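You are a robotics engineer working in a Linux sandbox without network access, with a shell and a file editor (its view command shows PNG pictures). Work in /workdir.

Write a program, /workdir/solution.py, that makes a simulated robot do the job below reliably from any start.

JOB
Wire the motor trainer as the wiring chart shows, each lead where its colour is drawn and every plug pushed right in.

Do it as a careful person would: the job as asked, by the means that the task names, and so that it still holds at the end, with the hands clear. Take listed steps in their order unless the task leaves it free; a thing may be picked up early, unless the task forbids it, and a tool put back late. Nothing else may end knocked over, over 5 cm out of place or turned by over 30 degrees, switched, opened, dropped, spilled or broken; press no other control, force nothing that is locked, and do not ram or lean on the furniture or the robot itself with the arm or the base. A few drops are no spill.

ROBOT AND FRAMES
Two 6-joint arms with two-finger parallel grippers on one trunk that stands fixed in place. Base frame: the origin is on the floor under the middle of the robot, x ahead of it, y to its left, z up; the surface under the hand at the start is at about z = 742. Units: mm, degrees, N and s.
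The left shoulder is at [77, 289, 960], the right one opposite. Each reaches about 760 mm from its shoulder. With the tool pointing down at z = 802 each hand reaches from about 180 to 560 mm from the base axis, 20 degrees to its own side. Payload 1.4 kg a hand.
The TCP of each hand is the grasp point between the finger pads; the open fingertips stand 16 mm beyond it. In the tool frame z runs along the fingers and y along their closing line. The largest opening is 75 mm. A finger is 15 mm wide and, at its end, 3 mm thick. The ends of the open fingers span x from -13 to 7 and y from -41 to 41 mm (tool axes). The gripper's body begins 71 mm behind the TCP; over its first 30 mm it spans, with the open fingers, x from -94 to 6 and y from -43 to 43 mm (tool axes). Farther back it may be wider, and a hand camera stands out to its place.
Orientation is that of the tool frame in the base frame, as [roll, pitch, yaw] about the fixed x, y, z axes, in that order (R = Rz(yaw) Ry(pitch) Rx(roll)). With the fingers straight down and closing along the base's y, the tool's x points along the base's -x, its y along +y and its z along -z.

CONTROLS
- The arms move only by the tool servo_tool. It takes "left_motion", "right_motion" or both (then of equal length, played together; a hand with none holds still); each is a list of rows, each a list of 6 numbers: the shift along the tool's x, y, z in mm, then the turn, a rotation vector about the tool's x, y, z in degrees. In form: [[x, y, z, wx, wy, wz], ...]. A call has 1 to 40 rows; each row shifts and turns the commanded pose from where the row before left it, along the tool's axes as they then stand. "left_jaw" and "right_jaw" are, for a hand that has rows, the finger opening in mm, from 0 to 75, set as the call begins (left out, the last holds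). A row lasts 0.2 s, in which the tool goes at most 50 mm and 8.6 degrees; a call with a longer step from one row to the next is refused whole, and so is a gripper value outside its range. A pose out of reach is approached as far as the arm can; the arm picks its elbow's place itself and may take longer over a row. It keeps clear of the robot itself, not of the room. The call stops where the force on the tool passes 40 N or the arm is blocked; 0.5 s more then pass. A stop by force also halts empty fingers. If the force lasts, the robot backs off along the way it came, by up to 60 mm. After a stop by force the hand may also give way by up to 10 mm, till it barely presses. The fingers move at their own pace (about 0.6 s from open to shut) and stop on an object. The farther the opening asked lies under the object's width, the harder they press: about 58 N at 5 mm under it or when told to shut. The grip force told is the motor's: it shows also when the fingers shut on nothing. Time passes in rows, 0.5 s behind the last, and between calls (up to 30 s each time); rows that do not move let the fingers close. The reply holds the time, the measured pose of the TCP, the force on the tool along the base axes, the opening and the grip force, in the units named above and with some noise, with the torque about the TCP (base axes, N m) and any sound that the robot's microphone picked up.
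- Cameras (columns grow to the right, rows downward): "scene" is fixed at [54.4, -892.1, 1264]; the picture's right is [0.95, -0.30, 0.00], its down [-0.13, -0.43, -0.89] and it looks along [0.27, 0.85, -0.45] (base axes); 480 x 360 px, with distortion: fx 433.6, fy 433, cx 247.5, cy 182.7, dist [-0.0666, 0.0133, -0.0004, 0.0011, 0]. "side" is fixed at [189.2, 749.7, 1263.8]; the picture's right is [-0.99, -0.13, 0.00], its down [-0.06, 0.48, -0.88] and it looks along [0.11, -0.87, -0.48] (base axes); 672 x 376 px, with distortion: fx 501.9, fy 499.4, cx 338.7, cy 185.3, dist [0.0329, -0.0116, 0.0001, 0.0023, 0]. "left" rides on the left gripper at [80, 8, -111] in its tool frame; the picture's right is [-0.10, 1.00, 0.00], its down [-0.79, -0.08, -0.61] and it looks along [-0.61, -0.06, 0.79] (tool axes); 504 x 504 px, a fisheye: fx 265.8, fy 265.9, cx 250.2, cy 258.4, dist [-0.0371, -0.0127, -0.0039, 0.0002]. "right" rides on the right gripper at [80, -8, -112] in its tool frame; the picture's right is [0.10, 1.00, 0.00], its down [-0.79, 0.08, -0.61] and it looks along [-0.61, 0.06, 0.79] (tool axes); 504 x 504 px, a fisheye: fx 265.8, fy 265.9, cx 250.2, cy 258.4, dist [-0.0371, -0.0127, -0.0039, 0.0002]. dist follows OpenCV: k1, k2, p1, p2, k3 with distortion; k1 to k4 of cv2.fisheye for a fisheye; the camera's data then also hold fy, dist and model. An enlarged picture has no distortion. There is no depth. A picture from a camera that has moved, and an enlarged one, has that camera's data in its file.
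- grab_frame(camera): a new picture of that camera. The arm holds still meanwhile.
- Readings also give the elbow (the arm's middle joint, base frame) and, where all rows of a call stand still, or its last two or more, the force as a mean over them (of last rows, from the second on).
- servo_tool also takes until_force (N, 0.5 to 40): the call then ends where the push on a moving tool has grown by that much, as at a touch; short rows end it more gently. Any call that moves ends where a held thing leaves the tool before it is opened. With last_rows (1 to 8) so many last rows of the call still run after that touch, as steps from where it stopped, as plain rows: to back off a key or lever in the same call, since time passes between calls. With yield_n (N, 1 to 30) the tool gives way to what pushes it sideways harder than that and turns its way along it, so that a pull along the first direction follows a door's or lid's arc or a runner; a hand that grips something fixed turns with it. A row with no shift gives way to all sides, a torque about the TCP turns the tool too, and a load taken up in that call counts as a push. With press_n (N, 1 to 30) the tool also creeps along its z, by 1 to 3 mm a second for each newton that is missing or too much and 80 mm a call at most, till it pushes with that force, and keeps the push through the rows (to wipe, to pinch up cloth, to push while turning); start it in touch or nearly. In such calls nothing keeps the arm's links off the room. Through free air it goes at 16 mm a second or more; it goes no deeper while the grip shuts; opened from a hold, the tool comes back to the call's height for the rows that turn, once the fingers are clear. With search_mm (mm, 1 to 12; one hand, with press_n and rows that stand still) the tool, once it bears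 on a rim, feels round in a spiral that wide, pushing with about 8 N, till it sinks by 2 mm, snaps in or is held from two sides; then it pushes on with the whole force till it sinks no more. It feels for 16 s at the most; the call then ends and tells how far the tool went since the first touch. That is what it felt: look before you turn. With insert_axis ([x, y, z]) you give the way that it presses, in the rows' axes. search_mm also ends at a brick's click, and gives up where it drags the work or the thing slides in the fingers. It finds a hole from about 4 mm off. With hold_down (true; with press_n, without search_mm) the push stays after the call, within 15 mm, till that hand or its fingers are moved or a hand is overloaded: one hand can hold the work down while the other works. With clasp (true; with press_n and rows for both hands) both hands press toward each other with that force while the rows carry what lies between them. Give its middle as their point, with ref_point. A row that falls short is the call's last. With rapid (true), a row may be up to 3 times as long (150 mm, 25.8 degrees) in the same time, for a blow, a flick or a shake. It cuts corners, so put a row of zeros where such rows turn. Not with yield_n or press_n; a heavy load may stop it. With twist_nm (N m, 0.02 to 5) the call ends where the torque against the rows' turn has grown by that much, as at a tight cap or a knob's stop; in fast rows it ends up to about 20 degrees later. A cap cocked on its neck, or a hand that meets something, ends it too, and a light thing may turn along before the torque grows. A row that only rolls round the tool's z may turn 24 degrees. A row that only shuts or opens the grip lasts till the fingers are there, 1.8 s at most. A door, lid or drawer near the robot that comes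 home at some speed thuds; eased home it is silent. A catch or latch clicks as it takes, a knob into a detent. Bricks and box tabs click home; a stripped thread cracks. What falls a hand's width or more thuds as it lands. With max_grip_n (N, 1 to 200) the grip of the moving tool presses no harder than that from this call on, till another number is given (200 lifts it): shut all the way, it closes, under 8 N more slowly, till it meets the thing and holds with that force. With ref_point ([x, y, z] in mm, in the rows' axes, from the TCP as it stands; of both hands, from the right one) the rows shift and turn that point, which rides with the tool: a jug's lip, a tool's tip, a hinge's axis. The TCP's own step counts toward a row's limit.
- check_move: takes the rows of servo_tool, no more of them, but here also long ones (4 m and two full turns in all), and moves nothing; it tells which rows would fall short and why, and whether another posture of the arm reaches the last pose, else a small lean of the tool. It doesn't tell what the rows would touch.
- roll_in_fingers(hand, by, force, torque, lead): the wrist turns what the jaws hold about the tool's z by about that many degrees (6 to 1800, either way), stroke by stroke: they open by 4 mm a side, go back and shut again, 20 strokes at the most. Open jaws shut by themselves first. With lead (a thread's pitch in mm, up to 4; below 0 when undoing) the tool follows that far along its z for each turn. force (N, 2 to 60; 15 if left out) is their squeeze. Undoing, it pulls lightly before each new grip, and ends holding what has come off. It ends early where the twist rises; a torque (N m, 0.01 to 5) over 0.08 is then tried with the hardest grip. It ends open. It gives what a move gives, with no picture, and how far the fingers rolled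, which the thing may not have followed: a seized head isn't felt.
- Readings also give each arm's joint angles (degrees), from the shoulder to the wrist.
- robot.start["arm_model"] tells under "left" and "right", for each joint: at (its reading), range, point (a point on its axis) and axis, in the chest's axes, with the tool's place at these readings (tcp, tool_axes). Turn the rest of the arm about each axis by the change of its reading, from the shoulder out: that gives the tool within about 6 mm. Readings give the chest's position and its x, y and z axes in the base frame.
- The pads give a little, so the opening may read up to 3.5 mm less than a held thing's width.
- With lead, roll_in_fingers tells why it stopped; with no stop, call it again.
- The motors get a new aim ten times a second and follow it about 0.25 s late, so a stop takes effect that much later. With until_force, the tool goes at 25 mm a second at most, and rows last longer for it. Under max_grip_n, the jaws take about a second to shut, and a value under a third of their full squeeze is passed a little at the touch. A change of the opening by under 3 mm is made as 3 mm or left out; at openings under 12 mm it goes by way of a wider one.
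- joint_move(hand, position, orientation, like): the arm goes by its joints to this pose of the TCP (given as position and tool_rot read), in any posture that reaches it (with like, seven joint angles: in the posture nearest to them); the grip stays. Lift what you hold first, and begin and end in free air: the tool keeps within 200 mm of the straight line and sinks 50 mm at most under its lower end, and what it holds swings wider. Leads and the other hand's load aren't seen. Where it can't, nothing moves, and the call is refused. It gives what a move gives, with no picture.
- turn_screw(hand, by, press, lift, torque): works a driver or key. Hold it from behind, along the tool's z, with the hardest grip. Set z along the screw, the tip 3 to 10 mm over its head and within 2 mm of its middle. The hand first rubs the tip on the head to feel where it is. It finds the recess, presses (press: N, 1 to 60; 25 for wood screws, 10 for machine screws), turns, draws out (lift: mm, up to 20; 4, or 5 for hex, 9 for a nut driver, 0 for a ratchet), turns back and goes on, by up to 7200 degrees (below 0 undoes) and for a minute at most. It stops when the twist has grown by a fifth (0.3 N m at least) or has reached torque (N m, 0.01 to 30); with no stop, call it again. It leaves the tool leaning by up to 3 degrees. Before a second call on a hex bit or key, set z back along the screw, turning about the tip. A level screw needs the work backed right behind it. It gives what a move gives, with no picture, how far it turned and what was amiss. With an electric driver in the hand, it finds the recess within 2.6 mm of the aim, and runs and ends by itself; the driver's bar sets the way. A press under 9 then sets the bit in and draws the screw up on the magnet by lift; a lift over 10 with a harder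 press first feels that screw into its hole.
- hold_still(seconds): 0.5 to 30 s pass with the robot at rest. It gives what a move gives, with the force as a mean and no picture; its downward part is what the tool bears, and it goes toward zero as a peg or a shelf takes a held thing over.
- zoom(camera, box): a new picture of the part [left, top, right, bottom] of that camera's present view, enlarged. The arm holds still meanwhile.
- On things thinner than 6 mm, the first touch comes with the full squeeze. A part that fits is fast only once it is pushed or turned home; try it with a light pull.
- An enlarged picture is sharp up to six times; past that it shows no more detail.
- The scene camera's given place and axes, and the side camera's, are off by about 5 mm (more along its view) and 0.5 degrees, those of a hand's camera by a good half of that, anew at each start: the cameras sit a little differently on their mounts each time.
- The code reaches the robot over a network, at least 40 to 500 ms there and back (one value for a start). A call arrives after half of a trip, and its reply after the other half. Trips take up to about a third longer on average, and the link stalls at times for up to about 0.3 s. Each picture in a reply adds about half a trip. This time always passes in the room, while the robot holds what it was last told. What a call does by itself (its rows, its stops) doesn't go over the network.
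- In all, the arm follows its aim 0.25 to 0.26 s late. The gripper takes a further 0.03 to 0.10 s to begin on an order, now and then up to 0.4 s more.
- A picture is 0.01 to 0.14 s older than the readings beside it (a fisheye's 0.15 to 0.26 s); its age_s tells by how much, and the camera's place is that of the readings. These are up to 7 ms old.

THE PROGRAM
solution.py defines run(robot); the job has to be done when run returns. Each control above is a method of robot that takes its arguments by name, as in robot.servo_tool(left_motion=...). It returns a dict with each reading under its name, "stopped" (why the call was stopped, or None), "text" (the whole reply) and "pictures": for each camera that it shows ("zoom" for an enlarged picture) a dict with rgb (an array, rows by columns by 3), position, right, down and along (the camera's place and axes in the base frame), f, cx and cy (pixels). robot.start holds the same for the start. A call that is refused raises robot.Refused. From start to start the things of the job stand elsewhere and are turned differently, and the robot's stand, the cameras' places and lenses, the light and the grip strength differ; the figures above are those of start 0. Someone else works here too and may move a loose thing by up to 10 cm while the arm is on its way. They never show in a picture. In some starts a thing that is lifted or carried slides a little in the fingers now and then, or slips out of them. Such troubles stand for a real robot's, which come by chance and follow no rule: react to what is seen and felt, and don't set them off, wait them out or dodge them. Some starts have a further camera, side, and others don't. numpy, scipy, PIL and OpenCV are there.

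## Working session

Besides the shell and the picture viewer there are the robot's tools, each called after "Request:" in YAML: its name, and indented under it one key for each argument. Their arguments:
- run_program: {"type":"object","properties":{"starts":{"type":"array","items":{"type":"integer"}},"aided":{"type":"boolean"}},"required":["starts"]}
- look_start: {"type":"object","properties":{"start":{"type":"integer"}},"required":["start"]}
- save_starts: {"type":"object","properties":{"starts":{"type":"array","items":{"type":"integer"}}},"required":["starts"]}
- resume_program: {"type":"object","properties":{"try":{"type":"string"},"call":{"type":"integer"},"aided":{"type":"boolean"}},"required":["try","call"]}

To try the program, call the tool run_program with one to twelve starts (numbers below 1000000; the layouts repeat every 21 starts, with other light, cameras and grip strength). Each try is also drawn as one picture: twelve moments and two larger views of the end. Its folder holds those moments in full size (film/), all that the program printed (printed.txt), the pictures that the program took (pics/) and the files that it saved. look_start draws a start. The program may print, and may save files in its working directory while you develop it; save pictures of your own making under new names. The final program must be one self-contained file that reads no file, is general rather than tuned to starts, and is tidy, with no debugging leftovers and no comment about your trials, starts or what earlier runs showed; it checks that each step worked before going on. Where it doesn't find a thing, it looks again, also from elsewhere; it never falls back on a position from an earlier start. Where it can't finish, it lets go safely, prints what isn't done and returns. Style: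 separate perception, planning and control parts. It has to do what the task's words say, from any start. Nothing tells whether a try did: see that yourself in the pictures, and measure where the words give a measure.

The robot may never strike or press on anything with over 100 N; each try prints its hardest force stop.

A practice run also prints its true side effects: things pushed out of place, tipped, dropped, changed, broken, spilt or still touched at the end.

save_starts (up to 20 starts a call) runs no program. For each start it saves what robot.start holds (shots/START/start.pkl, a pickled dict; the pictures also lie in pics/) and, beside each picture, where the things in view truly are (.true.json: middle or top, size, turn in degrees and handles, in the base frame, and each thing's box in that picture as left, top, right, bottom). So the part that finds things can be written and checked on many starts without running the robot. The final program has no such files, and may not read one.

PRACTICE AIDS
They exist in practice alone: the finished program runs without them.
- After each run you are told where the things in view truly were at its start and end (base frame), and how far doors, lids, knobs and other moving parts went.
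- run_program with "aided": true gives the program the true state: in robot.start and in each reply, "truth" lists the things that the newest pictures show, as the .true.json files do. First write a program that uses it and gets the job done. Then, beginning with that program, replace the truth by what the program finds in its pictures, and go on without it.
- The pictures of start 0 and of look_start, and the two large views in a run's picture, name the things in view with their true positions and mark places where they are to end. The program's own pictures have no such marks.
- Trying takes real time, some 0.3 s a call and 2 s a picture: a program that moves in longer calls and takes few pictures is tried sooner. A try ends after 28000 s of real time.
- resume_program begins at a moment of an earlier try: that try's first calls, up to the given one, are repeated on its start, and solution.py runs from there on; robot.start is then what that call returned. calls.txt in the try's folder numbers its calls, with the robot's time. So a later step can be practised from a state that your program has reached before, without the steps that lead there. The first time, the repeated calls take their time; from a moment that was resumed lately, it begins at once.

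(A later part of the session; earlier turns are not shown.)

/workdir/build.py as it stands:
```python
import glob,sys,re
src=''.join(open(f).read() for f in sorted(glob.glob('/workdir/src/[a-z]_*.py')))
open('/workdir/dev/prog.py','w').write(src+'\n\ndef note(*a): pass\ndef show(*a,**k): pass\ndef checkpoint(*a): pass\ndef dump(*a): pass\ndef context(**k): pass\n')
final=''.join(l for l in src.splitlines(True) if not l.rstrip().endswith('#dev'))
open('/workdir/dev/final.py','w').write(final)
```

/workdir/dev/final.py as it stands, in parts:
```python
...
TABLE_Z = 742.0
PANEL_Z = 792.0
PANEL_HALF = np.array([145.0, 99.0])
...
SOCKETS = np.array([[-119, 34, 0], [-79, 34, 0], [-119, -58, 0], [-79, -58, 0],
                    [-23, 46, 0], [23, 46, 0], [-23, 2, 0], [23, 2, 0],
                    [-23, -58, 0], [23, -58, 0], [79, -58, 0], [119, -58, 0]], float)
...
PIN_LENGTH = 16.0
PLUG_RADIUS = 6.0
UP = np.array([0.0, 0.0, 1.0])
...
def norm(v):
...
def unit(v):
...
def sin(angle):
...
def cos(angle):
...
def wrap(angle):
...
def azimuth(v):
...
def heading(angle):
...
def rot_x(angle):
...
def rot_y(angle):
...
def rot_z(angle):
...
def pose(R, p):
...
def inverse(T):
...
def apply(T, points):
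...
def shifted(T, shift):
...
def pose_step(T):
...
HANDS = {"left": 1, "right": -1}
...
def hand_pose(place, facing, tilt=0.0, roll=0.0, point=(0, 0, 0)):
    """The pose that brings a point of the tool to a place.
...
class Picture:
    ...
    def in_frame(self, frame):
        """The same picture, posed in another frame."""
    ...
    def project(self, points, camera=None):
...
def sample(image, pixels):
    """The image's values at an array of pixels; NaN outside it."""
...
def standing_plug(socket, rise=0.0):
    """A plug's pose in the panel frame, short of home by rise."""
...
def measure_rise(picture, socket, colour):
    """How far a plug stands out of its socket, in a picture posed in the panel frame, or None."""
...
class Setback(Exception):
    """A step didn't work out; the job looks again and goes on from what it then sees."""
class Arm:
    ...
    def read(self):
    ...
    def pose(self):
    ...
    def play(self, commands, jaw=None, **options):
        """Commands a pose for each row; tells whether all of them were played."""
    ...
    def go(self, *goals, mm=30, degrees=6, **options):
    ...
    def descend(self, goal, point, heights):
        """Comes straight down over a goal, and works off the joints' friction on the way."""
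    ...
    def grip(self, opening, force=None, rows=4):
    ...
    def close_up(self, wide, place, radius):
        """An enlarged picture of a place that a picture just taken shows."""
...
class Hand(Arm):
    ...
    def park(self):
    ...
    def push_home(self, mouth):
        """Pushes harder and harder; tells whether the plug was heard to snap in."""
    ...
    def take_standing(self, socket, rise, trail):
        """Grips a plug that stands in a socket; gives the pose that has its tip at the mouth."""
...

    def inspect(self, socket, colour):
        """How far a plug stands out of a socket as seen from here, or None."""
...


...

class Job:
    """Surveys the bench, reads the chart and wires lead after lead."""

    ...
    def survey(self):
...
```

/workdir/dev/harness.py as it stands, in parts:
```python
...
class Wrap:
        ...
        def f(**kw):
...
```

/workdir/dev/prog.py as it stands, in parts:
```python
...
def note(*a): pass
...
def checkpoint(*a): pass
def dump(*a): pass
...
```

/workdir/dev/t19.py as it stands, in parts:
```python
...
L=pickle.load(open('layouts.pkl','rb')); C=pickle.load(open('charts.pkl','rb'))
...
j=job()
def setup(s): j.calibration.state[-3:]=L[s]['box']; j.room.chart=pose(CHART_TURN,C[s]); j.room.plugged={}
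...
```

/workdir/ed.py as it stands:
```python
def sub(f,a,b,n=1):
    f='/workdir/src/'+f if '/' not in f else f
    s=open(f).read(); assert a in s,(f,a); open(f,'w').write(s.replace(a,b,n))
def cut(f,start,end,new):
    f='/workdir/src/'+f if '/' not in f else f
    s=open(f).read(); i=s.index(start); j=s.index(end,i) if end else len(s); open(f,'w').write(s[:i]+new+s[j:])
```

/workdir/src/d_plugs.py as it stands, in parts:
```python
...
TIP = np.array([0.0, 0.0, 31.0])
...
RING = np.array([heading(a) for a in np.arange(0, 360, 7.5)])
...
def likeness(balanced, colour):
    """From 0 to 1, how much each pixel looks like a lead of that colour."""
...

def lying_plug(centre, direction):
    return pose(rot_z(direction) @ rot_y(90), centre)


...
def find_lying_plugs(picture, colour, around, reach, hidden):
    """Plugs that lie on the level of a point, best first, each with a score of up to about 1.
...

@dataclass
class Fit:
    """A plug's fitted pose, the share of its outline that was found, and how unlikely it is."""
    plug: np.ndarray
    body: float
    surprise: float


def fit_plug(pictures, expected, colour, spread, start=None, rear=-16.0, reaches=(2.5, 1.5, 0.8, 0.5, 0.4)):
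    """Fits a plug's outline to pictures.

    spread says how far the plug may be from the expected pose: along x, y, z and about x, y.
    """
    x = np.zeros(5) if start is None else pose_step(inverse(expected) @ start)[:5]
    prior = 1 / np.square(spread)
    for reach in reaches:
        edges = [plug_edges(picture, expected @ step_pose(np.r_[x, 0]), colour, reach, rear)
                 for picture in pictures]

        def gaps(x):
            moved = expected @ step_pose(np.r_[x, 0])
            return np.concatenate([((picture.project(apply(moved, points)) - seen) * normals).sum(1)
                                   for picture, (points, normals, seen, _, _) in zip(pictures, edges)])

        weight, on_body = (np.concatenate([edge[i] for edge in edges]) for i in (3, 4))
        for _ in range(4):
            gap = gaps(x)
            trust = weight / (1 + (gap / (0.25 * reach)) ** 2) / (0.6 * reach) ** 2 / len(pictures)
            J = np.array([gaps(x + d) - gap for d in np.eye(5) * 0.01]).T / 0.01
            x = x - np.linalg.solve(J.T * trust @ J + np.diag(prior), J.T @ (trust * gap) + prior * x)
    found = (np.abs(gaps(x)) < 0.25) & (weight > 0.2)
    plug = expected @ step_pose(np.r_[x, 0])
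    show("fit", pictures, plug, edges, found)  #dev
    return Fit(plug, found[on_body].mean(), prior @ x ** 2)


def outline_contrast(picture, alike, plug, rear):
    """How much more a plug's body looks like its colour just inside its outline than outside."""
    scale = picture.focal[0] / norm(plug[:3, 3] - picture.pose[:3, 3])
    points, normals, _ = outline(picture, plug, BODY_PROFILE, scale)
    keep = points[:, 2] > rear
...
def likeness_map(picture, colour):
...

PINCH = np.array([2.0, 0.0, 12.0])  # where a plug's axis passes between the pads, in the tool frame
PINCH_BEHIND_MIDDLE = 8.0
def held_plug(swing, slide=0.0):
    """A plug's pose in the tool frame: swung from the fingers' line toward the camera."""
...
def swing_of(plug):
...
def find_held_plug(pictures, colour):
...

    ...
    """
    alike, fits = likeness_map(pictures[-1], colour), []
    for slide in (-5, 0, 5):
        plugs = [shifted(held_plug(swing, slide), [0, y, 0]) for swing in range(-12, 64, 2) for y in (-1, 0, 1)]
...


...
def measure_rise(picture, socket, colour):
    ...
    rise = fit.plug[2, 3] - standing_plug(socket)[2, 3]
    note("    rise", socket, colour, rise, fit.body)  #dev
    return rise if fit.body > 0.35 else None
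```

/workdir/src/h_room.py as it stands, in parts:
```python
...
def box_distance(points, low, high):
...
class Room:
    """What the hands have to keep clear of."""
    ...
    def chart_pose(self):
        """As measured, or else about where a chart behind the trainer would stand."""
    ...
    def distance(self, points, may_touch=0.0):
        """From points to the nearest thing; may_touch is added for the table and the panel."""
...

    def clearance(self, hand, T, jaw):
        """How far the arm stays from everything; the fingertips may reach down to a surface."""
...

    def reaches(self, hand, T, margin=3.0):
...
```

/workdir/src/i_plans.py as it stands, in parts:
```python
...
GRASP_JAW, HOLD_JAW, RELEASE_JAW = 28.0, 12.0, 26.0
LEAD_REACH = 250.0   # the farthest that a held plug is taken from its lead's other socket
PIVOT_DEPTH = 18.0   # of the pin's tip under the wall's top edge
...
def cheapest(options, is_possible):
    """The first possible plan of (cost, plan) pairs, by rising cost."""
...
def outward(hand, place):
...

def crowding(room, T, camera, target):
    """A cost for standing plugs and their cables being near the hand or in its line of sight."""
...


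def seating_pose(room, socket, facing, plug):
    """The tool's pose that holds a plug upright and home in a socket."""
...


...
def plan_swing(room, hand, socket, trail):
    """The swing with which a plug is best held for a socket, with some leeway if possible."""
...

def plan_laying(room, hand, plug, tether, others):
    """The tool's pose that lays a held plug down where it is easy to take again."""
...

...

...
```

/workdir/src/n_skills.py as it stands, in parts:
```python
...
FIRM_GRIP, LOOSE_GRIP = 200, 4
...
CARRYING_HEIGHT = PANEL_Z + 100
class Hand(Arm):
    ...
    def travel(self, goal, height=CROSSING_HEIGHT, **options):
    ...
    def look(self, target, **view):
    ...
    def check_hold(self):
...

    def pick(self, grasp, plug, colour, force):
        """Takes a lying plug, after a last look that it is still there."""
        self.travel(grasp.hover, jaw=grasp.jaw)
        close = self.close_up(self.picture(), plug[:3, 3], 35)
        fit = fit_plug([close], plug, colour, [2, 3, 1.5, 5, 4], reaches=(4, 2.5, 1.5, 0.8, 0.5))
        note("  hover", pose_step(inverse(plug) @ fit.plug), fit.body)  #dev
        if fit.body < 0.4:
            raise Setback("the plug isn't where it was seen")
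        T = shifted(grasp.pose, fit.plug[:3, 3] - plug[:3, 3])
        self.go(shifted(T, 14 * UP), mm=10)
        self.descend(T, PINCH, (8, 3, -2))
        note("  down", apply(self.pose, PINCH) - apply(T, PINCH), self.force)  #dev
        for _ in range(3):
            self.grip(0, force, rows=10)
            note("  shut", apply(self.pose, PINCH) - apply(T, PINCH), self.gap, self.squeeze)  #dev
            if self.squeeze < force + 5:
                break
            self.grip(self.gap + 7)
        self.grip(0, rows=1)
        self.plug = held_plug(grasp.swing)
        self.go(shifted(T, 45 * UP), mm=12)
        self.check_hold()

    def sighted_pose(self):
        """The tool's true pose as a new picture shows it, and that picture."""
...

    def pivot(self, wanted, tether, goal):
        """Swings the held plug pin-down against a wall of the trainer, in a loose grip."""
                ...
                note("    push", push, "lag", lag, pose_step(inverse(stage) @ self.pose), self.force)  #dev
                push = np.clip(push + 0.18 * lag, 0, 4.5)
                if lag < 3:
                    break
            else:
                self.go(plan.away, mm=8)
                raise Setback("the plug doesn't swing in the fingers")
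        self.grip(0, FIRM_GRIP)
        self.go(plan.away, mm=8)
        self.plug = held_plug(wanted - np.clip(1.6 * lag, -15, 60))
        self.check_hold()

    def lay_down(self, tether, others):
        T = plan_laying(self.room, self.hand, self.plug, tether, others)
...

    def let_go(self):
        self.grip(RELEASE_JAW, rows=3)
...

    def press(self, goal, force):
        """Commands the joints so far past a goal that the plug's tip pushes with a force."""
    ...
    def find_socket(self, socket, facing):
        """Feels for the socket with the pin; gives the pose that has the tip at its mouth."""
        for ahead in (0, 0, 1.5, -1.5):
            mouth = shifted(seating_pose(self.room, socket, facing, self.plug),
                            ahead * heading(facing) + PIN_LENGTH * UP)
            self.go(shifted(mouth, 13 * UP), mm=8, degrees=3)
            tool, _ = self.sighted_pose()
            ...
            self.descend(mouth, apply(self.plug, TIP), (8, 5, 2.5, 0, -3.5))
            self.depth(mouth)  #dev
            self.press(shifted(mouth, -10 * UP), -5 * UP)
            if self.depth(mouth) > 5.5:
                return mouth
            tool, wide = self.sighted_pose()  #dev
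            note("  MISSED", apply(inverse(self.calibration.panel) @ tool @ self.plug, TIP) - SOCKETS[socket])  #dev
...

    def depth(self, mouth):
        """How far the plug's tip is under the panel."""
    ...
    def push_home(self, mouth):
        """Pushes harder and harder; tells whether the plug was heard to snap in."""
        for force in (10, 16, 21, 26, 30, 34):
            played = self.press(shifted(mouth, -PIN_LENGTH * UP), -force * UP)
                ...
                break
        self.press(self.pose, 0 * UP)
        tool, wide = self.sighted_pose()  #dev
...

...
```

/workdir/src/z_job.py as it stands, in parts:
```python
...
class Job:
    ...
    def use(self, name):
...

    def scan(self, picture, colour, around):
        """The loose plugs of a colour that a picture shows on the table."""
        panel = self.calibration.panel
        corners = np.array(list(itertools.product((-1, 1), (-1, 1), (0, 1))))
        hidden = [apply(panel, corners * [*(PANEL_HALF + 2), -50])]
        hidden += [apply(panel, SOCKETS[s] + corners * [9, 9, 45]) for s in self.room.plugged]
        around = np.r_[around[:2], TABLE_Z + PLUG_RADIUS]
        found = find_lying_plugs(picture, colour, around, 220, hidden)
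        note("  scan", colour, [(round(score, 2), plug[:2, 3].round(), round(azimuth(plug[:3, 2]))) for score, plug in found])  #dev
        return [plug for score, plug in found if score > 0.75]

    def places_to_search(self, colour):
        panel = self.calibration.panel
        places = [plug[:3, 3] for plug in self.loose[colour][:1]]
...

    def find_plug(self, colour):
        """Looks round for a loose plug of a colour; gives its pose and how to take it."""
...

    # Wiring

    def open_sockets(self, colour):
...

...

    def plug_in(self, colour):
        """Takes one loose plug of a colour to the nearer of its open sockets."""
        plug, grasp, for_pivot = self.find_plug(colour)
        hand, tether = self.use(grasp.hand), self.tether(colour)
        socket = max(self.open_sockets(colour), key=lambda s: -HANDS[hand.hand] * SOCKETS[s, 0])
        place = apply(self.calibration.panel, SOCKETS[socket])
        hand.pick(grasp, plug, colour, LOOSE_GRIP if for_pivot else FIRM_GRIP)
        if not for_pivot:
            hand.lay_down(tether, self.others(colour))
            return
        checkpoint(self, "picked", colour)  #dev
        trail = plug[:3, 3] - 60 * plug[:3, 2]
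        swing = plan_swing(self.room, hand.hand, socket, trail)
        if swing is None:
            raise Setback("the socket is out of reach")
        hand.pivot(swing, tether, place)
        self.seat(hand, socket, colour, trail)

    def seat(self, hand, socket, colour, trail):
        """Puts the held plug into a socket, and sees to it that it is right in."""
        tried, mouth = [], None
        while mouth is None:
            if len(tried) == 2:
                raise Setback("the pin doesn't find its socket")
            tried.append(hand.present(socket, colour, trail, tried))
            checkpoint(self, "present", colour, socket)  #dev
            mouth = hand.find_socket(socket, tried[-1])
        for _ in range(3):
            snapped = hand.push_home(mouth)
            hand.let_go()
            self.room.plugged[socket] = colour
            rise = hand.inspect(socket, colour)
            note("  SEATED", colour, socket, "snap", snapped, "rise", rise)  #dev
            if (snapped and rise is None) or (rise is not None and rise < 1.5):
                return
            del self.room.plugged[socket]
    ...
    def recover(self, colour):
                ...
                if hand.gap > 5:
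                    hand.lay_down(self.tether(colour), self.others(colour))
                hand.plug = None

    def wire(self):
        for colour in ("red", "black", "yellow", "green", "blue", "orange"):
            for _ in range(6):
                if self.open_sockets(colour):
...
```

```bash
cd /workdir; python3 - <<'E'
from ed import *
# ---- perception
sub('d_plugs.py','''def lying_plug(centre, direction):
    return pose(rot_z(direction) @ rot_y(90), centre)
''','''def lying_plug(centre, direction, pitch=0.0):
    return pose(rot_z(direction) @ rot_y(90 + pitch), centre)


def pitch_of(plug):
    """By how much a plug's pin points downward."""
    return np.degrees(np.arcsin(-plug[2, 2]))
''')
sub('d_plugs.py','''PINCH = np.array([2.0''','''def presence(picture, plug, colour):
    """How much of a plug's body shows its colour."""
    spots = [[x, y, z] for x, y in 2.5 * RING[::12, :2] for z in range(-10, 11, 4)]
    return likeness(sample(picture.rgb, picture.project(apply(plug, spots))) / picture.neutral, colour).mean()


def refine_lying_plug(picture, rough, colour):
    """Fits a plug found on a level to a close picture; its cable may hold its rear end up."""
    alike, fits = likeness_map(picture, colour), []
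    sight = rough[:3, 3] - picture.pose[:3, 3]
    for pitch in (0, 12, 24, 36, 50):
        lift = max(15 * sin(pitch) + PLUG_RADIUS * cos(pitch), 30 * sin(pitch) + 2) - PLUG_RADIUS
        centre = rough[:3, 3] + sight * lift / sight[2]
        plugs = [lying_plug(centre, azimuth(rough[:3, 2]) + turn, pitch) @ pose(np.eye(3), [0, y, z])
                 for turn in (-16, -8, 0, 8, 16) for y in (-2, 0, 2) for z in (-3, 0, 3)]
        plug = max(plugs, key=lambda plug: outline_contrast(picture, alike, plug, -16))
        fits.append(fit_plug([picture], plug, colour, [1.5, 3, 3, 8, 4], reaches=(2, 1.2, 0.8, 0.5)))
        fits[-1].surprise += pitch / 10
    fit = max(fits, key=lambda fit: fit.body - fit.surprise / 50)
    note("    pitches", [(round(pitch_of(f.plug)), round(f.body, 2)) for f in fits])  #dev
    return fit


PINCH = np.array([2.0''')
sub('d_plugs.py','for slide in (-5, 0, 5):','for slide in (-9, -4, 1, 6):')
# ---- plans
cut('i_plans.py','@dataclass\nclass Grasp','def crowding','''@dataclass
class Grasp:
    """swing is how the plug will be held; skew is how far the shutting fingers will turn it."""
    hover: np.ndarray
    pose: np.ndarray
    jaw: float
    swing: float
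    skew: float
    cost: float


def facing_of(hand, T):
    """The way a hand faces, counted on without a break across the range of its wrist."""
    ahead = outward(hand, T[:3, 3])
    return ahead + wrap(azimuth(T[:3, 1]) - 90 - ahead)


def grasp_at(plug, backward, skew, tilt, spin):
    """Fingers across a lying plug, facing its pin or its cable; spin leans them sideways."""
    across = abs(sin(skew))
    R = rot_z(azimuth(plug[:3, 2]) + skew + 180 * backward) @ rot_x(spin) @ rot_y(180 - tilt)
    place = apply(plug, [0, 0, 1 - PINCH_BEHIND_MIDDLE + 10 * across]) + UP * 9 * abs(sin(spin))
    T = pose(R, place - R @ PINCH)
    swing = tilt + (90 - pitch_of(plug)) * (1 if backward else -1)
    cost = (across * 5) ** 2 + (spin / 9) ** 2
    return Grasp(shifted(T, 35 * UP), T, GRASP_JAW + 22 * across, swing, skew, cost)


def can_grasp(room, hand, grasp):
    return all(room.reaches(hand, T) and room.clearance(hand, T, grasp.jaw) > 4
               for T in (grasp.pose, grasp.hover))


def plan_grasp(room, hand, plug):
    """A grasp from which the plug can be swung pin-down."""
    options = []
    for skew, tilt, spin in itertools.product(range(-48, 49, 8), range(42, -1, -6), range(-20, 21, 5)):
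        if tilt + pitch_of(plug) > 29:
            grasp = grasp_at(plug, False, skew, tilt, spin)
            grasp.cost += (42 - tilt) / 8
            options.append((grasp.cost, grasp))
    return cheapest(options, lambda grasp: can_grasp(room, hand, grasp))


''')
cut('i_plans.py','def plan_laying',None,'''def laying_spots(room, hand, tether, others):
    """(cost, place) pairs on the table beside the trainer, for a plug's middle."""
    panel = room.calibration.panel
    for x, y in itertools.product((215, 245, 275), range(-75, 76, 30)):
        place = apply(panel, [-HANDS[hand] * x, y, TABLE_Z + PLUG_RADIUS - PANEL_Z])
        if tether is None or norm(place - tether) < LEAD_REACH - 30:
            near = min([norm(other[:3, 3] - place) for other in others], default=70)
            cramped = max(0, 300 - place[0]) + max(0, place[0] - room.chart_pose()[0, 3] + 110)
            yield max(0, 70 - near) / 12 + cramped / 20 + abs(place[0] - 370) / 100 + x / 100, place


def laying_pose(plug, place, facing):
    """The tool's pose that sets a held plug down on the table, as flat as the hand can."""
    tilt = np.clip(swing_of(plug) + (90 if swing_of(plug) < 0 else -90), -22, 45)
    T = hand_pose(place, facing, tilt, 0, plug[:3, 3])
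    lowest = min(apply(T @ plug, TIP)[2] - 2, *apply(T, [[7, 0, 16], [-5, 0, 16]])[:, 2])
    return shifted(T, (TABLE_Z + 1 - lowest) * UP)


def can_lay(room, hand, T):
    return room.reaches(hand, T, 4) and room.clearance(hand, T, GRASP_JAW) > 6


def handy_direction(room, hand):
    """The way in which a pin best points to be picked up: toward the trainer, a little away."""
    return azimuth(HANDS[hand] * room.calibration.panel[:3, 0]) + 20 * HANDS[hand]


def plan_laying(room, hand, plug, tether, others):
    """The tool's pose that lays a held plug down where it is easy to take again."""
    options = []
    for (cost, place), turn in itertools.product(laying_spots(room, hand, tether, others), range(-110, 111, 20)):
        T = laying_pose(plug, place, outward(hand, place) + turn)
        options.append((cost + abs(wrap(azimuth((T @ plug)[:3, 2]) - handy_direction(room, hand))) / 30, T))
    return cheapest(options, lambda T: can_lay(room, hand, T))


def plan_turning(room, hand, plug, tether, others):
    """A grasp and a laying pose that leave an awkward plug handier, once its cable has sprung back."""
    options = []
    for backward, tilt in itertools.product((False, True), (40, 22, 5, -12)):
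        grasps = [grasp_at(plug, backward, skew, tilt, spin)
                  for skew in range(-60, 61, 15) for spin in (0, -12, 12, -24, 24)]
        grasp = cheapest([(grasp.cost, grasp) for grasp in grasps], lambda grasp: can_grasp(room, hand, grasp))
        if grasp is None:
            continue
        relaxed = facing_of(hand, grasp.pose) - grasp.skew
        for (cost, place), turn in itertools.product(laying_spots(room, hand, tether, others), range(-112, 113, 16)):
            facing = outward(hand, place) + turn
            pin = azimuth(plug[:3, 2]) + facing - relaxed - np.clip(facing - relaxed, -SPRING_BACK, SPRING_BACK)
            cost += grasp.cost / 4 + abs(wrap(pin - handy_direction(room, hand))) / 15
            options.append((cost, (grasp, laying_pose(held_plug(grasp.swing), place, facing))))
    return cheapest(options, lambda plan: can_lay(room, hand, plan[1]))


def plan_towing(room, hand, T, stuck):
    """Where to take a held plug so that it draws its lead's other plug out into the open."""
    panel, options = room.calibration.panel, []
    for x, y in itertools.product(range(200, 521, 40), range(-240, 121, 40)):
        place = apply(panel, [-HANDS[hand] * x, y, 40])
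        if norm(stuck - place) > LEAD_LENGTH + 30:
            drawn = np.r_[(place + LEAD_LENGTH * unit(stuck - place))[:2], TABLE_Z + PLUG_RADIUS]
            space = room.distance(drawn[None] + 40 * UP, 100.0, 0.0)[0]
            options.append((-min(space, 90) + norm(place - T[:3, 3]) / 40, pose(T[:3, :3], place)))
    return cheapest(options, lambda T: room.reaches(hand, T, 4) and room.clearance(hand, T, HOLD_JAW) > 12)
''')
sub('i_plans.py','''LEAD_REACH = 250.0 ''','''SPRING_BACK = 60.0   # of a plug that is turned against its cable and let go
LEAD_LENGTH = 310.0
LEAD_REACH = 250.0 ''')
sub('i_plans.py','''            space = room.distance(drawn[None] + 40 * UP, 100.0, 0.0)[0]
            options.append((-min(space, 90) +''','''            options.append((-min(room.elbow_room(drawn), 90) +''')
sub('h_room.py','''    def clearance(self''','''    def elbow_room(self, place):
        """How far a place on the table lies from the trainer, the chart, the wall and the robot."""
        local = apply(inverse(self.calibration.panel), place)
        chart = self.chart_pose()[:2, 3]
        return min(box_distance(local[:2], -PANEL_HALF, PANEL_HALF) + 30, place[0] - self.MOUNT[1][0],
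                   box_distance(place[:2] - chart, [-35, self.CHART[0][0]], [99, self.CHART[1][0]]),
                   chart[0] + self.WALL_BEHIND_CHART - place[0])

    def clearance(self''')
# ---- skills
cut('n_skills.py','    def pick(','    def sighted_pose','''    def pick(self, grasp, plug, colour, force):
        """Takes a lying plug, after a last look that it is still there."""
        self.travel(grasp.hover, jaw=grasp.jaw)
        close = self.close_up(self.picture(), plug[:3, 3], 35)
        fit = fit_plug([close], plug, colour, [2, 3, 1.5, 5, 4], reaches=(4, 2.5, 1.5, 0.8, 0.5))
        note("  hover", pose_step(inverse(plug) @ fit.plug), fit.body, presence(close, plug, colour))  #dev
        if fit.body < 0.55 and presence(close, plug, colour) < 0.2:
            raise Setback("the plug isn't where it was seen")
        T = shifted(grasp.pose, (fit.plug[:3, 3] - plug[:3, 3]) * (fit.body >= 0.55))
        self.go(shifted(T, 14 * UP), mm=10)
        self.descend(T, PINCH, (8, 3, -2))
        note("  down", apply(self.pose, PINCH) - apply(T, PINCH), self.force)  #dev
        for _ in range(3):
            self.grip(0, force, rows=10)
            note("  shut", apply(self.pose, PINCH) - apply(T, PINCH), self.gap, self.squeeze)  #dev
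            if self.gap < 13.3 and self.squeeze < force + 5:
                break
            self.play([shifted(self.command, 3 * UP * (self.gap >= 13.3))] * 4, jaw=min(self.gap + 7, 75))
        self.grip(0, rows=1)
        self.plug = held_plug(grasp.swing)
        self.go(shifted(T, 45 * UP), mm=12)
        self.check_hold()

''')
sub('n_skills.py','''                push = np.clip(push + 0.18 * lag, 0, 4.5)
                if lag < 3:
                    break
            else:
                self.go(plan.away, mm=8)
                raise Setback("the plug doesn't swing in the fingers")
        self.grip(0, FIRM_GRIP)
        self.go(plan.away, mm=8)
        self.plug = held_plug(wanted - np.clip(1.6 * lag, -15, 60))
        self.check_hold()
''','''                push = np.clip(push + 0.18 * lag, 0, 4.5 if lag < 6 else 7)
                if lag < 3:
                    break
        self.grip(0, FIRM_GRIP)
        self.go(plan.away, mm=8)
        self.plug = held_plug(wanted - np.clip(1.6 * lag, -15, 60))
        self.check_hold()
        if lag > 9:
            raise Setback("the plug doesn't swing in the fingers")
''')
cut('n_skills.py','    def lay_down','    def let_go','''    def lay_down(self, T):
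        self.travel(shifted(T, 25 * UP), CARRYING_HEIGHT - 20, mm=20)
        self.go(T, mm=6)
        self.let_go()

    def tow(self, stuck):
        """Draws the other plug of the held lead away from a place."""
        T = plan_towing(self.room, self.hand, self.pose, stuck)
        note("  TOW", stuck, None if T is None else T[:3, 3])  #dev
        if T is not None:
            self.travel(T, T[2, 3], mm=15)

''')
sub('n_skills.py','''        for ahead in (0, 0, 1.5, -1.5):
            mouth = shifted(seating_pose(self.room, socket, facing, self.plug),
                            ahead * heading(facing) + PIN_LENGTH * UP)
''','''        for ahead in (0, 0, 1.2, -1.2):
            self.check_hold()
            mouth = shifted(seating_pose(self.room, socket, facing, self.plug),
                            ahead * heading(facing) + PIN_LENGTH * UP)
''')
sub('n_skills.py','''            self.depth(mouth)  #dev
            self.press(shifted(mouth, -10 * UP), -5 * UP)
            if self.depth(mouth) > 5.5:
                return mouth
''','''            self.press(shifted(mouth, -7 * UP), -4 * UP)
            if self.depth(mouth) > 2.5:
                self.press(shifted(mouth, -14 * UP), -10 * UP)
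                if self.depth(mouth) > 6.5:
                    return mouth
''')
cut('n_skills.py','        for force in (10, 16','        self.press(self.pose','''        snapped = False
        for force in (16, 22, 26, 30, 34):
            played = self.press(shifted(mouth, -PIN_LENGTH * UP), -force * UP)
            self.depth(mouth)  #dev
            if snapped or not played:
                break
            snapped = "snap" in str(self.reply.get("heard"))
''')
# ---- job
cut('z_job.py','    def scan(','    def places_to_search','''    def scan(self, picture, colour, around):
        """The loose plugs of a colour that a picture shows on the table."""
        panel = self.calibration.panel
        corners = np.array(list(itertools.product((-1, 1), (-1, 1), (0, 1))))
        hidden = [apply(panel, corners * [*(PANEL_HALF + 2), -50])]
        hidden += [apply(panel, SOCKETS[s] + corners * [9, 9, 45]) for s in self.room.plugged]
        hidden.append(np.array(list(itertools.product(*np.transpose(Room.MOUNT)))))
        around = np.r_[around[:2], TABLE_Z + PLUG_RADIUS]
        found = find_lying_plugs(picture, colour, around, 220, hidden)
        note("  scan", colour, [(round(score, 2), plug[:2, 3].round(), round(azimuth(plug[:3, 2]))) for score, plug in found])  #dev
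        return [plug for score, plug in found if score > 0.65][:3]

''')
cut('z_job.py','    def find_plug','    # Wiring','''    def find_plugs(self, colour):
        """Looks round for the loose plugs of a colour; gives them and the hand on their side."""
        for place in self.places_to_search(colour):
            hand = self.use("left" if place[1] > self.calibration.panel[1, 3] else "right")
            picture = hand.look(place)
            if picture is None:
                continue
            for other in self.loose:
                if other != colour and self.open_sockets(other):
                    self.loose[other] = self.scan(picture, other, place) or self.loose[other]
            fits = [refine_lying_plug(hand.close_up(picture, plug[:3, 3], 40), plug, colour)
                    for plug in self.scan(picture, colour, place)]
            note("  plugs", colour, [(f.plug[:3, 3].round(), round(azimuth(f.plug[:3, 2])), round(pitch_of(f.plug)), round(f.body, 2)) for f in fits])  #dev
            self.loose[colour] = [fit.plug for fit in fits if fit.body > 0.4]
            if self.loose[colour]:
                return hand, self.loose[colour]
        raise Setback(f"no loose {colour} plug is in sight")

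''')
cut('z_job.py','    def plug_in','    def seat','''    def plug_in(self, colour):
        """Takes one loose plug of a colour to the nearer of its open sockets."""
        hand, plugs = self.find_plugs(colour)
        grasps = [(plan_grasp(self.room, hand.hand, plug), plug) for plug in plugs]
        stuck = [plug[:3, 3] for grasp, plug in grasps if grasp is None]
        if len(stuck) == len(plugs):
            self.turn_round(hand, plugs, colour)
            return
        grasp, plug = min((pair for pair in grasps if pair[0]),
                          key=lambda pair: pair[0].cost + min(self.room.elbow_room(pair[1][:3, 3]), 110) / 6)
        note("  grasp", plug[:3, 3], "skew", grasp.skew, "swing", grasp.swing, "cost", grasp.cost)  #dev
        socket = max(self.open_sockets(colour), key=lambda s: -HANDS[hand.hand] * SOCKETS[s, 0])
        trail = plug[:3, 3] - 60 * plug[:3, 2]
        swing = plan_swing(self.room, hand.hand, socket, trail)
        if swing is None:
            raise Setback("the socket is out of reach")
        hand.pick(grasp, plug, colour, LOOSE_GRIP)
        checkpoint(self, "picked", colour)  #dev
        if stuck and self.tether(colour) is None:
            hand.tow(stuck[0])
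        hand.pivot(swing, self.tether(colour), apply(self.calibration.panel, SOCKETS[socket]))
        self.seat(hand, socket, colour, trail)

    def turn_round(self, hand, plugs, colour):
        """Lays one of some awkwardly lying plugs down anew."""
        for plug in plugs:
            plan = plan_turning(self.room, hand.hand, plug, self.tether(colour), self.others(colour))
            if plan:
                note("  TURN", plan[0].skew, plan[0].swing, facing_of(hand.hand, plan[0].pose), "to", plan[1][:3, 3], facing_of(hand.hand, plan[1]))  #dev
                hand.pick(plan[0], plug, colour, FIRM_GRIP)
                hand.lay_down(plan[1])
                return
        raise Setback(f"the {colour} plug can't be reached")

''')
sub('z_job.py','''                    hand.lay_down(self.tether(colour), self.others(colour))
''','''                    T = plan_laying(self.room, hand.hand, hand.plug, self.tether(colour), self.others(colour))
                    hand.let_go() if T is None else hand.lay_down(T)
''')
sub('z_job.py','''            self.room.plugged[socket] = colour
''','''            self.room.plugged[socket] = colour
            if not self.open_sockets(colour):
                self.loose[colour] = []
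''')
sub('z_job.py','for _ in range(6):','for _ in range(8):')
E
python3 build.py; cd dev; cat > t22.py <<'E'
from t19 import *
import time
t=time.time()
for s,d in L.items():
    setup(s); out=[]
    for i,(n,c,a) in enumerate(d['plugs']):
        P=lying_plug(np.array(c)-4*heading(a),a); h='left' if c[1]>d['box'][1] else 'right'
        g=plan_grasp(j.room,h,P)
        if g is None:
            o=[x for k,x in enumerate(d['plugs']) if x[0]==n and k!=i][0]; g2=plan_grasp(j.room,h,lying_plug(np.array(o[1]),o[2])); T=g2 and plan_towing(j.room,h,g2.hover,P[:3,3])
            out.append('%s%d:None tow %s turn %s'%(n[:3],c[0],T is not None and T[:2,3].round(),plan_turning(j.room,h,P,None,[]) is not None))
        elif g.cost>6: out.append('%s%d:%d skew %d'%(n[:3],c[0],g.cost,g.skew))
    if out: print(s,out)
print(time.time()-t)
for s in (0,12,5):
  setup(s); j.room.plugged={0:'r',4:'r',1:'b'}
  for X,Y in ((-185,50),(-200,-60),(-260,0)):
    p=apply(j.calibration.panel,[X,Y,-44]); out=[]
    for a in range(-180,180,30):
        P=lying_plug(p,a); g=plan_grasp(j.room,'left',P)
        if g: out.append('%d'%g.skew)
        else:
            r=plan_turning(j.room,'left',P,apply(j.calibration.panel,SOCKETS[1]),[])
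            if r: f=facing_of('left',r[1])-facing_of('left',r[0].pose)+r[0].skew; out.append('[%d>%d]'%(a,wrap(a+f-np.clip(f,-60,60))))
            else: out.append('[%d X]'%a)
    print(s,p[:2].round(),' '.join(out))
print(time.time()-t)
E
python3 t22.py
```

```text
5 ['yel706:None tow [279. 224.] turn False']
9 ['yel695:None tow [396. 387.] turn False']
11 ['yel638:None tow [262. 267.] turn True']
12 ['red176:None tow False turn False']
8.115587949752808
0 [417. 108.] 48 24 0 0 0 0 0 0 8 -16 -48 [150>-55]
0 [306. 107.] 40 8 0 0 0 -16 -32 16 -8 -24 [120>-55] [150>-58]
0 [357. 175.] 48 24 8 0 0 0 0 0 0 -8 -40 [150>-55]
12 [398. 142.] [-180>-76] 32 8 0 0 0 -8 -8 0 -24 -48 [150>-73]
12 [292. 173.] 48 16 0 0 0 -16 -40 16 -8 -16 -48 [150>-139]
12 [360. 223.] [-180>-76] 32 8 0 0 0 0 0 0 -8 -40 [150>-73]
5 [539. 160.] [-180>-63] 32 8 0 0 0 0 0 8 -8 -40 [150>-67]
5 [428. 161.] [-180>-63] 24 8 0 0 0 0 0 0 -8 -32 [150>-67]
5 [480. 228.] [-180>-63] 32 8 0 0 0 0 0 0 0 -32 [150>-55]
25.6402428150177
```

```bash
cd /workdir; python3 - <<'E'
from ed import *
sub('d_plugs.py','''    note("    rise", socket, colour, rise, fit.body)  #dev
    return rise if fit.body > 0.35 else None''','''    note("    rise", socket, colour, rise, fit.body, presence(picture, fit.plug, colour))  #dev
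    return rise if fit.body > 0.4 and presence(picture, fit.plug, colour) > 0.4 else None''')
cut('n_skills.py','    def inspect',None,'''    def inspect(self, wide, socket, colour):
        """From a picture just taken: how far a plug stands out, or None, and whether it shows at all."""
        place = apply(self.calibration.panel, SOCKETS[socket] + 17 * UP)
        close = self.close_up(wide, place, 30).in_frame(self.calibration.panel)
        dump("rise", close, socket, colour)  #dev
        return measure_rise(close, socket, colour), presence(close, standing_plug(socket, 3), colour) > 0.4
''')
cut('z_job.py','        for _ in range(3):\n            snapped',None,'''        self.drive_home(hand, mouth, socket, colour, trail)

    def drive_home(self, hand, mouth, socket, colour, trail):
        """Pushes a plug in and lets go; takes hold of it anew for as long as it stands out."""
        for _ in range(3):
            snapped = hand.push_home(mouth)
            hand.let_go()
            rise, shows = hand.inspect(hand.picture(), socket, colour)
            note("  SEATED", colour, socket, "snap", snapped, "rise", rise, shows)  #dev
            if snapped if rise is None else rise < HOME_TOLERANCE:
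                self.room.plugged[socket] = colour
                self.loose[colour] = self.loose[colour] if self.open_sockets(colour) else []
                return
            mouth = hand.take_standing(socket, 4.0 if rise is None else rise, trail)
        raise Setback("the plug doesn't go home")

    def push_again(self, socket, colour, rise):
        hand = self.use("left" if SOCKETS[socket, 0] < 0 else "right")
        trail = apply(self.calibration.panel, [-300 * HANDS[hand.hand], 0, 0])
        self.drive_home(hand, hand.take_standing(socket, rise, trail), socket, colour, trail)

    def recover(self, colour):
        """Lays down whatever a hand still holds."""
        for hand in self.hands.values():
            if hand.plug is not None:
                hand.grip(0, FIRM_GRIP, rows=2)
                T = plan_laying(self.room, hand.hand, hand.plug, self.tether(colour), self.others(colour))
                hand.let_go() if T is None or hand.gap < 3 else hand.lay_down(T)

    def attempt(self, step, colour, *arguments):
        try:
            step(*arguments)
        except Setback as setback:
            note("SETBACK", setback)  #dev
            self.recover(colour)

    def review(self):
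        """Looks at every plug again; gives the rise of those not seen home, or None for one that is gone."""
        doubts = {socket: [] for socket in self.room.plugged}
        for name, turn in (("right", 0), ("left", 0), ("left", -60), ("right", -60), ("right", 40), ("left", 40)):
            sockets = [socket for socket in doubts if SOCKETS[socket, 0] * HANDS[name] < 0]
            if not sockets:
                continue
            hand, target = self.use(name), apply(self.calibration.panel, SOCKETS[sockets].mean(0))
            wide = hand.look(target, facing=outward(name, target) + turn * HANDS[name], steepness=42, distance=260)
            for socket in sockets if wide and wide.fixed else []:
                rise, shows = hand.inspect(wide, socket, self.room.plugged[socket])
                doubts[socket].append((rise, shows))
                if rise is not None and rise < HOME_TOLERANCE:
                    del doubts[socket]
        note("  REVIEW", doubts)  #dev
        faults = {}
        for socket, views in doubts.items():
            rises = [rise for rise, _ in views if rise is not None]
            if rises or (views and not any(shows for _, shows in views)):
                faults[socket] = min(rises, default=None)
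        return faults

    def wire(self):
        for _ in range(3):
            for colour in self.wiring:
                for _ in range(6):
                    if self.open_sockets(colour):
                        checkpoint(self, "plug", colour)  #dev
                        self.attempt(self.plug_in, colour, colour)
            checkpoint(self, "review")  #dev
            for socket, rise in self.review().items():
                colour = self.room.plugged.pop(socket)
                if rise is not None:
                    self.attempt(self.push_again, colour, socket, colour, rise)
            if len(self.room.plugged) == len(SOCKETS):
                break
        for hand in self.hands.values():
            hand.park()


def run(robot):
    job = Job(robot)
    job.survey()
    job.wire()
''')
sub('z_job.py','class Job:','HOME_TOLERANCE = 1.5  # of a plug\'s measured rise\n\n\nclass Job:')
E
python3 build.py; cat > dev/lint.py <<'E'
import ast,builtins,sys,symtable
src=open(sys.argv[1]).read(); t=ast.parse(src); top=symtable.symtable(src,'p','exec'); G={s.get_name() for s in top.get_symbols() if s.is_assigned() or s.is_imported() or s.is_namespace()}|set(dir(builtins))
used=set()
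def walk(tb):
    for s in tb.get_symbols():
        if s.is_global() and s.is_referenced():
            used.add(s.get_name())
            if s.get_name() not in G: print('UNDEFINED',s.get_name(),'in',tb.get_name())
        if tb.get_type()=='function' and s.is_local() and not s.is_referenced() and s.get_name() not in('_','self','.0') and not any(s.get_name() in [x.get_name() for x in c.get_symbols()] or c.get_children() for c in tb.get_children()): print('unused local',s.get_name(),tb.get_name())
    for c in tb.get_children(): walk(c)
walk(top); print('unused globals',[g for g in G-set(dir(builtins))-used if g!='run'])
A={n.attr for n in ast.walk(t) if isinstance(n,ast.Attribute) and isinstance(n.ctx,ast.Load)}; D={f.name for c in t.body if isinstance(c,ast.ClassDef) for f in c.body if isinstance(f,ast.FunctionDef)}
S={n.attr for n in ast.walk(t) if isinstance(n,ast.Attribute) and isinstance(n.ctx,ast.Store)}|{x.id for c in t.body if isinstance(c,ast.ClassDef) for f in c.body if isinstance(f,(ast.Assign,ast.AnnAssign)) for x in ast.walk(f) if isinstance(x,ast.Name) and isinstance(x.ctx,ast.Store)}
print('unused members',[d for d in (D|S)-A if d[:2]!='__'])
print('unknown attrs',{n.attr for n in ast.walk(t) if isinstance(n,ast.Attribute) and isinstance(n.value,ast.Name) and n.value.id in('self','hand','room','grasp','fit','picture') and n.attr not in D|S})
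print('long',[i+1 for i,l in enumerate(src.splitlines()) if len(l)>115], 'lines',src.count('\n'))
E
python3 dev/lint.py dev/final.py; cat > sm <<'E'
#!/bin/bash
# sm RUN : digest of each start of a run
for d in /workdir/runs/$1*; do echo "## $(basename $d)"; ./lg $(basename $d)'' | sed 's/{[0-9]*: .red.*//' | awk '
/== plug/{printf "%s%s@%s ", (n++?"| ":""), substr($4,1,3), $1; next}
/SEATED/{printf "S%s%s(%s) ",$4,($6=="True"?"":"!nosnap"),$8; next}
/ holds /{printf "h%d%s ",$3,($NF<0.8?"?":""); next}
/MISSED/{printf "M "; next}
/TURN/{printf "TURN "; next}
/TOW/{printf "TOW "; next}
/SETBACK|STOP|HEARD|REVIEW|END|Error|tight|File|SLIP/{printf "\n   <%s> ",substr($0,1,150); next}
END{print ""}'; done
E
chmod +x sm; sed -i 's|d=$(ls -d /workdir/runs/$1\* . head -1)|d=/workdir/runs/$1; [ -d $d ] \|\| d=$(ls -d $d* \| head -1)|' lg; cat lg | head -3; ./sm 023 | head -5
```

```text
unused local along locate_marks
unused local grey locate_marks
unused local lines locate_marks
unused local start __init__
unused local patch find_lying_plugs
unused local hull plug_edges
unused local colour fit_plug
unused local rear fit_plug
unused local moved gaps
unused local i genexpr
unused local centre refine_lying_plug
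unused local slide find_held_plug
unused local front find_held_plug
unused local open_space above
unused local steepness plan_view
unused local distance plan_view
unused local tried plan_facing
unused local backward plan_turning
unused local tilt plan_turning
unused local mm go
unused local degrees go
unused local panel places_to_search
unused local colour others
unused local shows drive_home
unused local setback attempt
unused globals ['SOCKET_NAMES']
unused members ['ray', 'force']
unknown attrs {'x', 'fun', 'jac'}
long [1195, 1210, 1549] lines 1737
#!/bin/bash
# lg RUN [from] [to]
d=/workdir/runs/$1; [ -d $d ] || d=$(ls -d $d* | head -1); grep -vE " (track|fix|chi|grey) " $d/log.txt | awk -v a=${2:-0} -v b=${3:-99999} '($1+0>=a && $1+0<=b) || $1+0==0' | sed 's/array//g; s/  */ /g; s/\[ /[/g' | cut -c1-190
## 023_start0
red@25 h18 S0(0.65) | red@67 | red@84 h19 S4(0.17) | bla@127 h17 S1(0.71) | bla@169 
   < 175 SETBACK the plug isn't where it was seen> | bla@175 | bla@192 | bla@209 | bla@226 | yel@243 h23 S2(1.3) | yel@284 
   < 308 SETBACK the plug doesn't swing in the fingers> | yel@313 h16 S8(0.51) | gre@356 h15 S9(0.41) | gre@399 | gre@416 h14 M M M M h12 M M M M 
   < 533 SETBACK the pin doesn't find its socket> | gre@538 h9 M M M M h9? h9 M M M M 
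```

```bash
cd /workdir; sed -i "/unused local/d" dev/lint.py
```

```text
(no output)
```

Request:
run_program:
  starts: [21,26,54,31]

```text
start 21: the program ran to its end; ended at 1983 s after 992 calls; force stops 10, the hardest at 46 N; side effects: none; picture: runs/024_start21/film.png
truly, at the start (base frame, mm): red patch lead middle [292.0, 246.0, 745.0]; red plug middle [250.0, 156.0, 748.0], turned 162.0 degrees; red plug middle [290.0, 151.0, 748.0], turned 164.0 degrees; black patch lead middle [350.0, 220.0, 745.0]; black plug middle [329.0, 126.0, 748.0], turned -4.0 degrees; black plug middle [371.0, 125.0, 748.0], turned 2.0 degrees; yellow patch lead middle [534.0, 247.0, 745.0]; yellow plug middle [467.0, 177.0, 748.0], turned -29.0 degrees; yellow plug middle [503.0, 155.0, 748.0], turned -29.0 degrees; green patch lead middle [274.0, -375.0, 745.0]; green plug middle [234.0, -287.0, 748.0], turned -169.0 degrees; green plug middle [275.0, -278.0, 748.0], turned 13.0 degrees; blue patch lead middle [358.0, -416.0, 745.0]; blue plug middle [352.0, -319.0, 748.0], turned -9.0 degrees; blue plug middle [393.0, -326.0, 748.0], turned 170.0 degrees; orange patch lead middle [425.0, -369.0, 745.0]
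truly, at the end (base frame, mm): red patch lead middle [422.0, -28.0, 845.0]; red plug middle [361.0, -5.0, 803.0], turned -95.0 degrees; red plug middle [410.0, -89.0, 803.0], turned -19.0 degrees; black patch lead middle [378.0, -112.0, 847.0]; black plug middle [370.0, -106.0, 803.0], turned 176.0 degrees; black plug middle [377.0, -42.0, 803.0], turned 44.0 degrees; yellow patch lead middle [332.0, -114.0, 835.0]; yellow plug middle [315.0, -130.0, 803.0], turned -139.0 degrees; yellow plug middle [277.0, -42.0, 803.0], turned -73.0 degrees; green patch lead middle [371.0, -186.0, 815.0]; green plug middle [423.0, -180.0, 811.0], turned -172.0 degrees; green plug middle [333.0, -172.0, 803.0], turned -24.0 degrees; blue patch lead middle [396.0, -264.0, 803.0]; blue plug middle [394.0, -297.0, 760.0], turned 120.0 degrees; blue plug middle [403.0, -330.0, 749.0], turned 169.0 degrees; orange patch lead middle [395.0, -239.0, 817.0]

start 26: the program ran to its end; ended at 3038 s after 1870 calls; force stops 3, the hardest at 40 N; side effects: mt console was pushed out of place; picture: runs/024_start26/film.png
truly, at the start (base frame, mm): red patch lead middle [413.0, 271.0, 745.0]; red plug middle [416.0, 174.0, 748.0], turned 15.0 degrees; red plug middle [456.0, 184.0, 748.0], turned 15.0 degrees; black patch lead middle [527.0, 280.0, 745.0]; black plug middle [507.0, 186.0, 748.0], turned 2.0 degrees; black plug middle [549.0, 186.0, 748.0], turned 176.0 degrees; yellow patch lead middle [699.0, 265.0, 745.0]; yellow plug middle [665.0, 174.0, 748.0], turned -6.0 degrees; yellow plug middle [706.0, 168.0, 748.0], turned -6.0 degrees; green patch lead middle [457.0, -347.0, 747.0]; green plug middle [422.0, -255.0, 748.0], turned -170.0 degrees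; green plug middle [462.0, -252.0, 748.0], turned -173.0 degrees; blue patch lead middle [508.0, -361.0, 746.0]; blue plug middle [497.0, -266.0, 748.0], turned 177.0 degrees; blue plug middle [539.0, -269.0, 748.0], turned 173.0 degrees; orange patch lead middle [605.0, -366.0, 745.0]
truly, at the end (base frame, mm): red patch lead middle [399.0, 226.0, 816.0]; red plug middle [353.0, 225.0, 803.0], turned 91.0 degrees; red plug middle [431.0, 166.0, 806.0], turned -40.0 degrees; black patch lead middle [365.0, 154.0, 822.0]; black plug middle [382.0, 196.0, 803.0], turned 70.0 degrees; black plug middle [399.0, 135.0, 803.0], turned -74.0 degrees; yellow patch lead middle [363.0, 157.0, 828.0]; yellow plug middle [289.0, 158.0, 803.0], turned -53.0 degrees; yellow plug middle [358.0, 92.0, 803.0], turned 28.0 degrees; green patch lead middle [441.0, -7.0, 807.0]; green plug middle [391.0, 60.0, 803.0], turned -123.0 degrees; green plug middle [467.0, -107.0, 757.0], turned -79.0 degrees; blue patch lead middle [437.0, 100.0, 861.0]; blue plug middle [431.0, 20.0, 803.0], turned -121.0 degrees; blue plug middle [463.0, 134.0, 803.0], turned -120.0 degrees; orange patch lead middle [471.0, -51.0, 841.0]

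start 54: the program ran to its end; ended at 88 s after 41 calls; force stops 0; side effects: none; picture: runs/024_start54/film.png
truly, at the start (base frame, mm): red patch lead middle [197.0, 266.0, 745.0]; red plug middle [176.0, 171.0, 748.0], turned 0.0 degrees; red plug middle [218.0, 171.0, 748.0], turned 0.0 degrees; black patch lead middle [363.0, 288.0, 745.0]; black plug middle [295.0, 219.0, 748.0], turned -30.0 degrees; black plug middle [330.0, 197.0, 748.0], turned 144.0 degrees; yellow patch lead middle [456.0, 301.0, 745.0]; yellow plug middle [398.0, 223.0, 748.0], turned -23.0 degrees; yellow plug middle [436.0, 206.0, 748.0], turned -23.0 degrees; green patch lead middle [201.0, -336.0, 745.0]; green plug middle [206.0, -239.0, 748.0], turned 163.0 degrees; green plug middle [247.0, -251.0, 748.0], turned -15.0 degrees; blue patch lead middle [350.0, -354.0, 746.0]; blue plug middle [308.0, -271.0, 748.0], turned 12.0 degrees; blue plug middle [343.0, -255.0, 748.0], turned 12.0 degrees; orange patch lead middle [382.0, -372.0, 746.0]
truly, at the end (base frame, mm): red patch lead middle [237.0, 251.0, 745.0]; red plug middle [178.0, 169.0, 748.0], turned -22.0 degrees; red plug middle [248.0, 150.0, 748.0], turned -8.0 degrees; black patch lead middle [363.0, 288.0, 745.0]; black plug middle [295.0, 219.0, 748.0], turned -30.0 degrees; black plug middle [330.0, 197.0, 748.0], turned 144.0 degrees; yellow patch lead middle [456.0, 301.0, 745.0]; yellow plug middle [398.0, 223.0, 748.0], turned -23.0 degrees; yellow plug middle [436.0, 206.0, 748.0], turned -23.0 degrees; green patch lead middle [201.0, -336.0, 745.0]; green plug middle [206.0, -239.0, 748.0], turned 163.0 degrees; green plug middle [247.0, -251.0, 748.0], turned -15.0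 degrees; blue patch lead middle [350.0, -354.0, 746.0]; blue plug middle [308.0, -271.0, 748.0], turned 12.0 degrees; blue plug middle [343.0, -255.0, 748.0], turned 12.0 degrees; orange patch lead middle [382.0, -372.0, 746.0]
ERR

start 31: the program ran to its end; ended at 799 s after 493 calls; force stops 1, the hardest at 47 N; side effects: mt console is still touched; mt green lead is still touched; picture: runs/024_start31/film.png
truly, at the start (base frame, mm): red patch lead middle [323.0, 354.0, 746.0]; red plug middle [270.0, 272.0, 748.0], turned 160.0 degrees; red plug middle [303.0, 263.0, 748.0], turned 156.0 degrees; black patch lead middle [372.0, 319.0, 746.0]; black plug middle [358.0, 225.0, 748.0], turned 3.0 degrees; black plug middle [399.0, 225.0, 748.0], turned 3.0 degrees; yellow patch lead middle [491.0, 323.0, 745.0]; yellow plug middle [453.0, 234.0, 748.0], turned -9.0 degrees; yellow plug middle [494.0, 227.0, 748.0], turned -9.0 degrees; green patch lead middle [304.0, -280.0, 745.0]; green plug middle [278.0, -187.0, 748.0], turned -178.0 degrees; green plug middle [320.0, -185.0, 748.0], turned 4.0 degrees; blue patch lead middle [392.0, -315.0, 745.0]; blue plug middle [358.0, -224.0, 748.0], turned 8.0 degrees; blue plug middle [399.0, -219.0, 748.0], turned -173.0 degrees; orange patch lead middle [506.0, -150.0, 745.0]
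truly, at the end (base frame, mm): red patch lead middle [323.0, 354.0, 746.0]; red plug middle [270.0, 272.0, 748.0], turned 160.0 degrees; red plug middle [303.0, 263.0, 748.0], turned 156.0 degrees; black patch lead middle [370.0, 318.0, 746.0]; black plug middle [358.0, 225.0, 748.0], turned 5.0 degrees; black plug middle [397.0, 224.0, 748.0], turned 8.0 degrees; yellow patch lead middle [317.0, 235.0, 793.0]; yellow plug middle [349.0, 195.0, 762.0], turned 2.0 degrees; yellow plug middle [402.0, 275.0, 755.0], turned -118.0 degrees; green patch lead middle [274.0, 67.0, 814.0]; green plug middle [284.0, 104.0, 806.0], turned -31.0 degrees; green plug middle [283.0, 2.0, 803.0], turned -45.0 degrees; blue patch lead middle [392.0, -315.0, 745.0]; blue plug middle [358.0, -224.0, 748.0], turned 8.0 degrees; blue plug middle [399.0, -219.0, 748.0], turned -173.0 degrees; orange patch lead middle [506.0, -150.0, 745.0]
ERR
```

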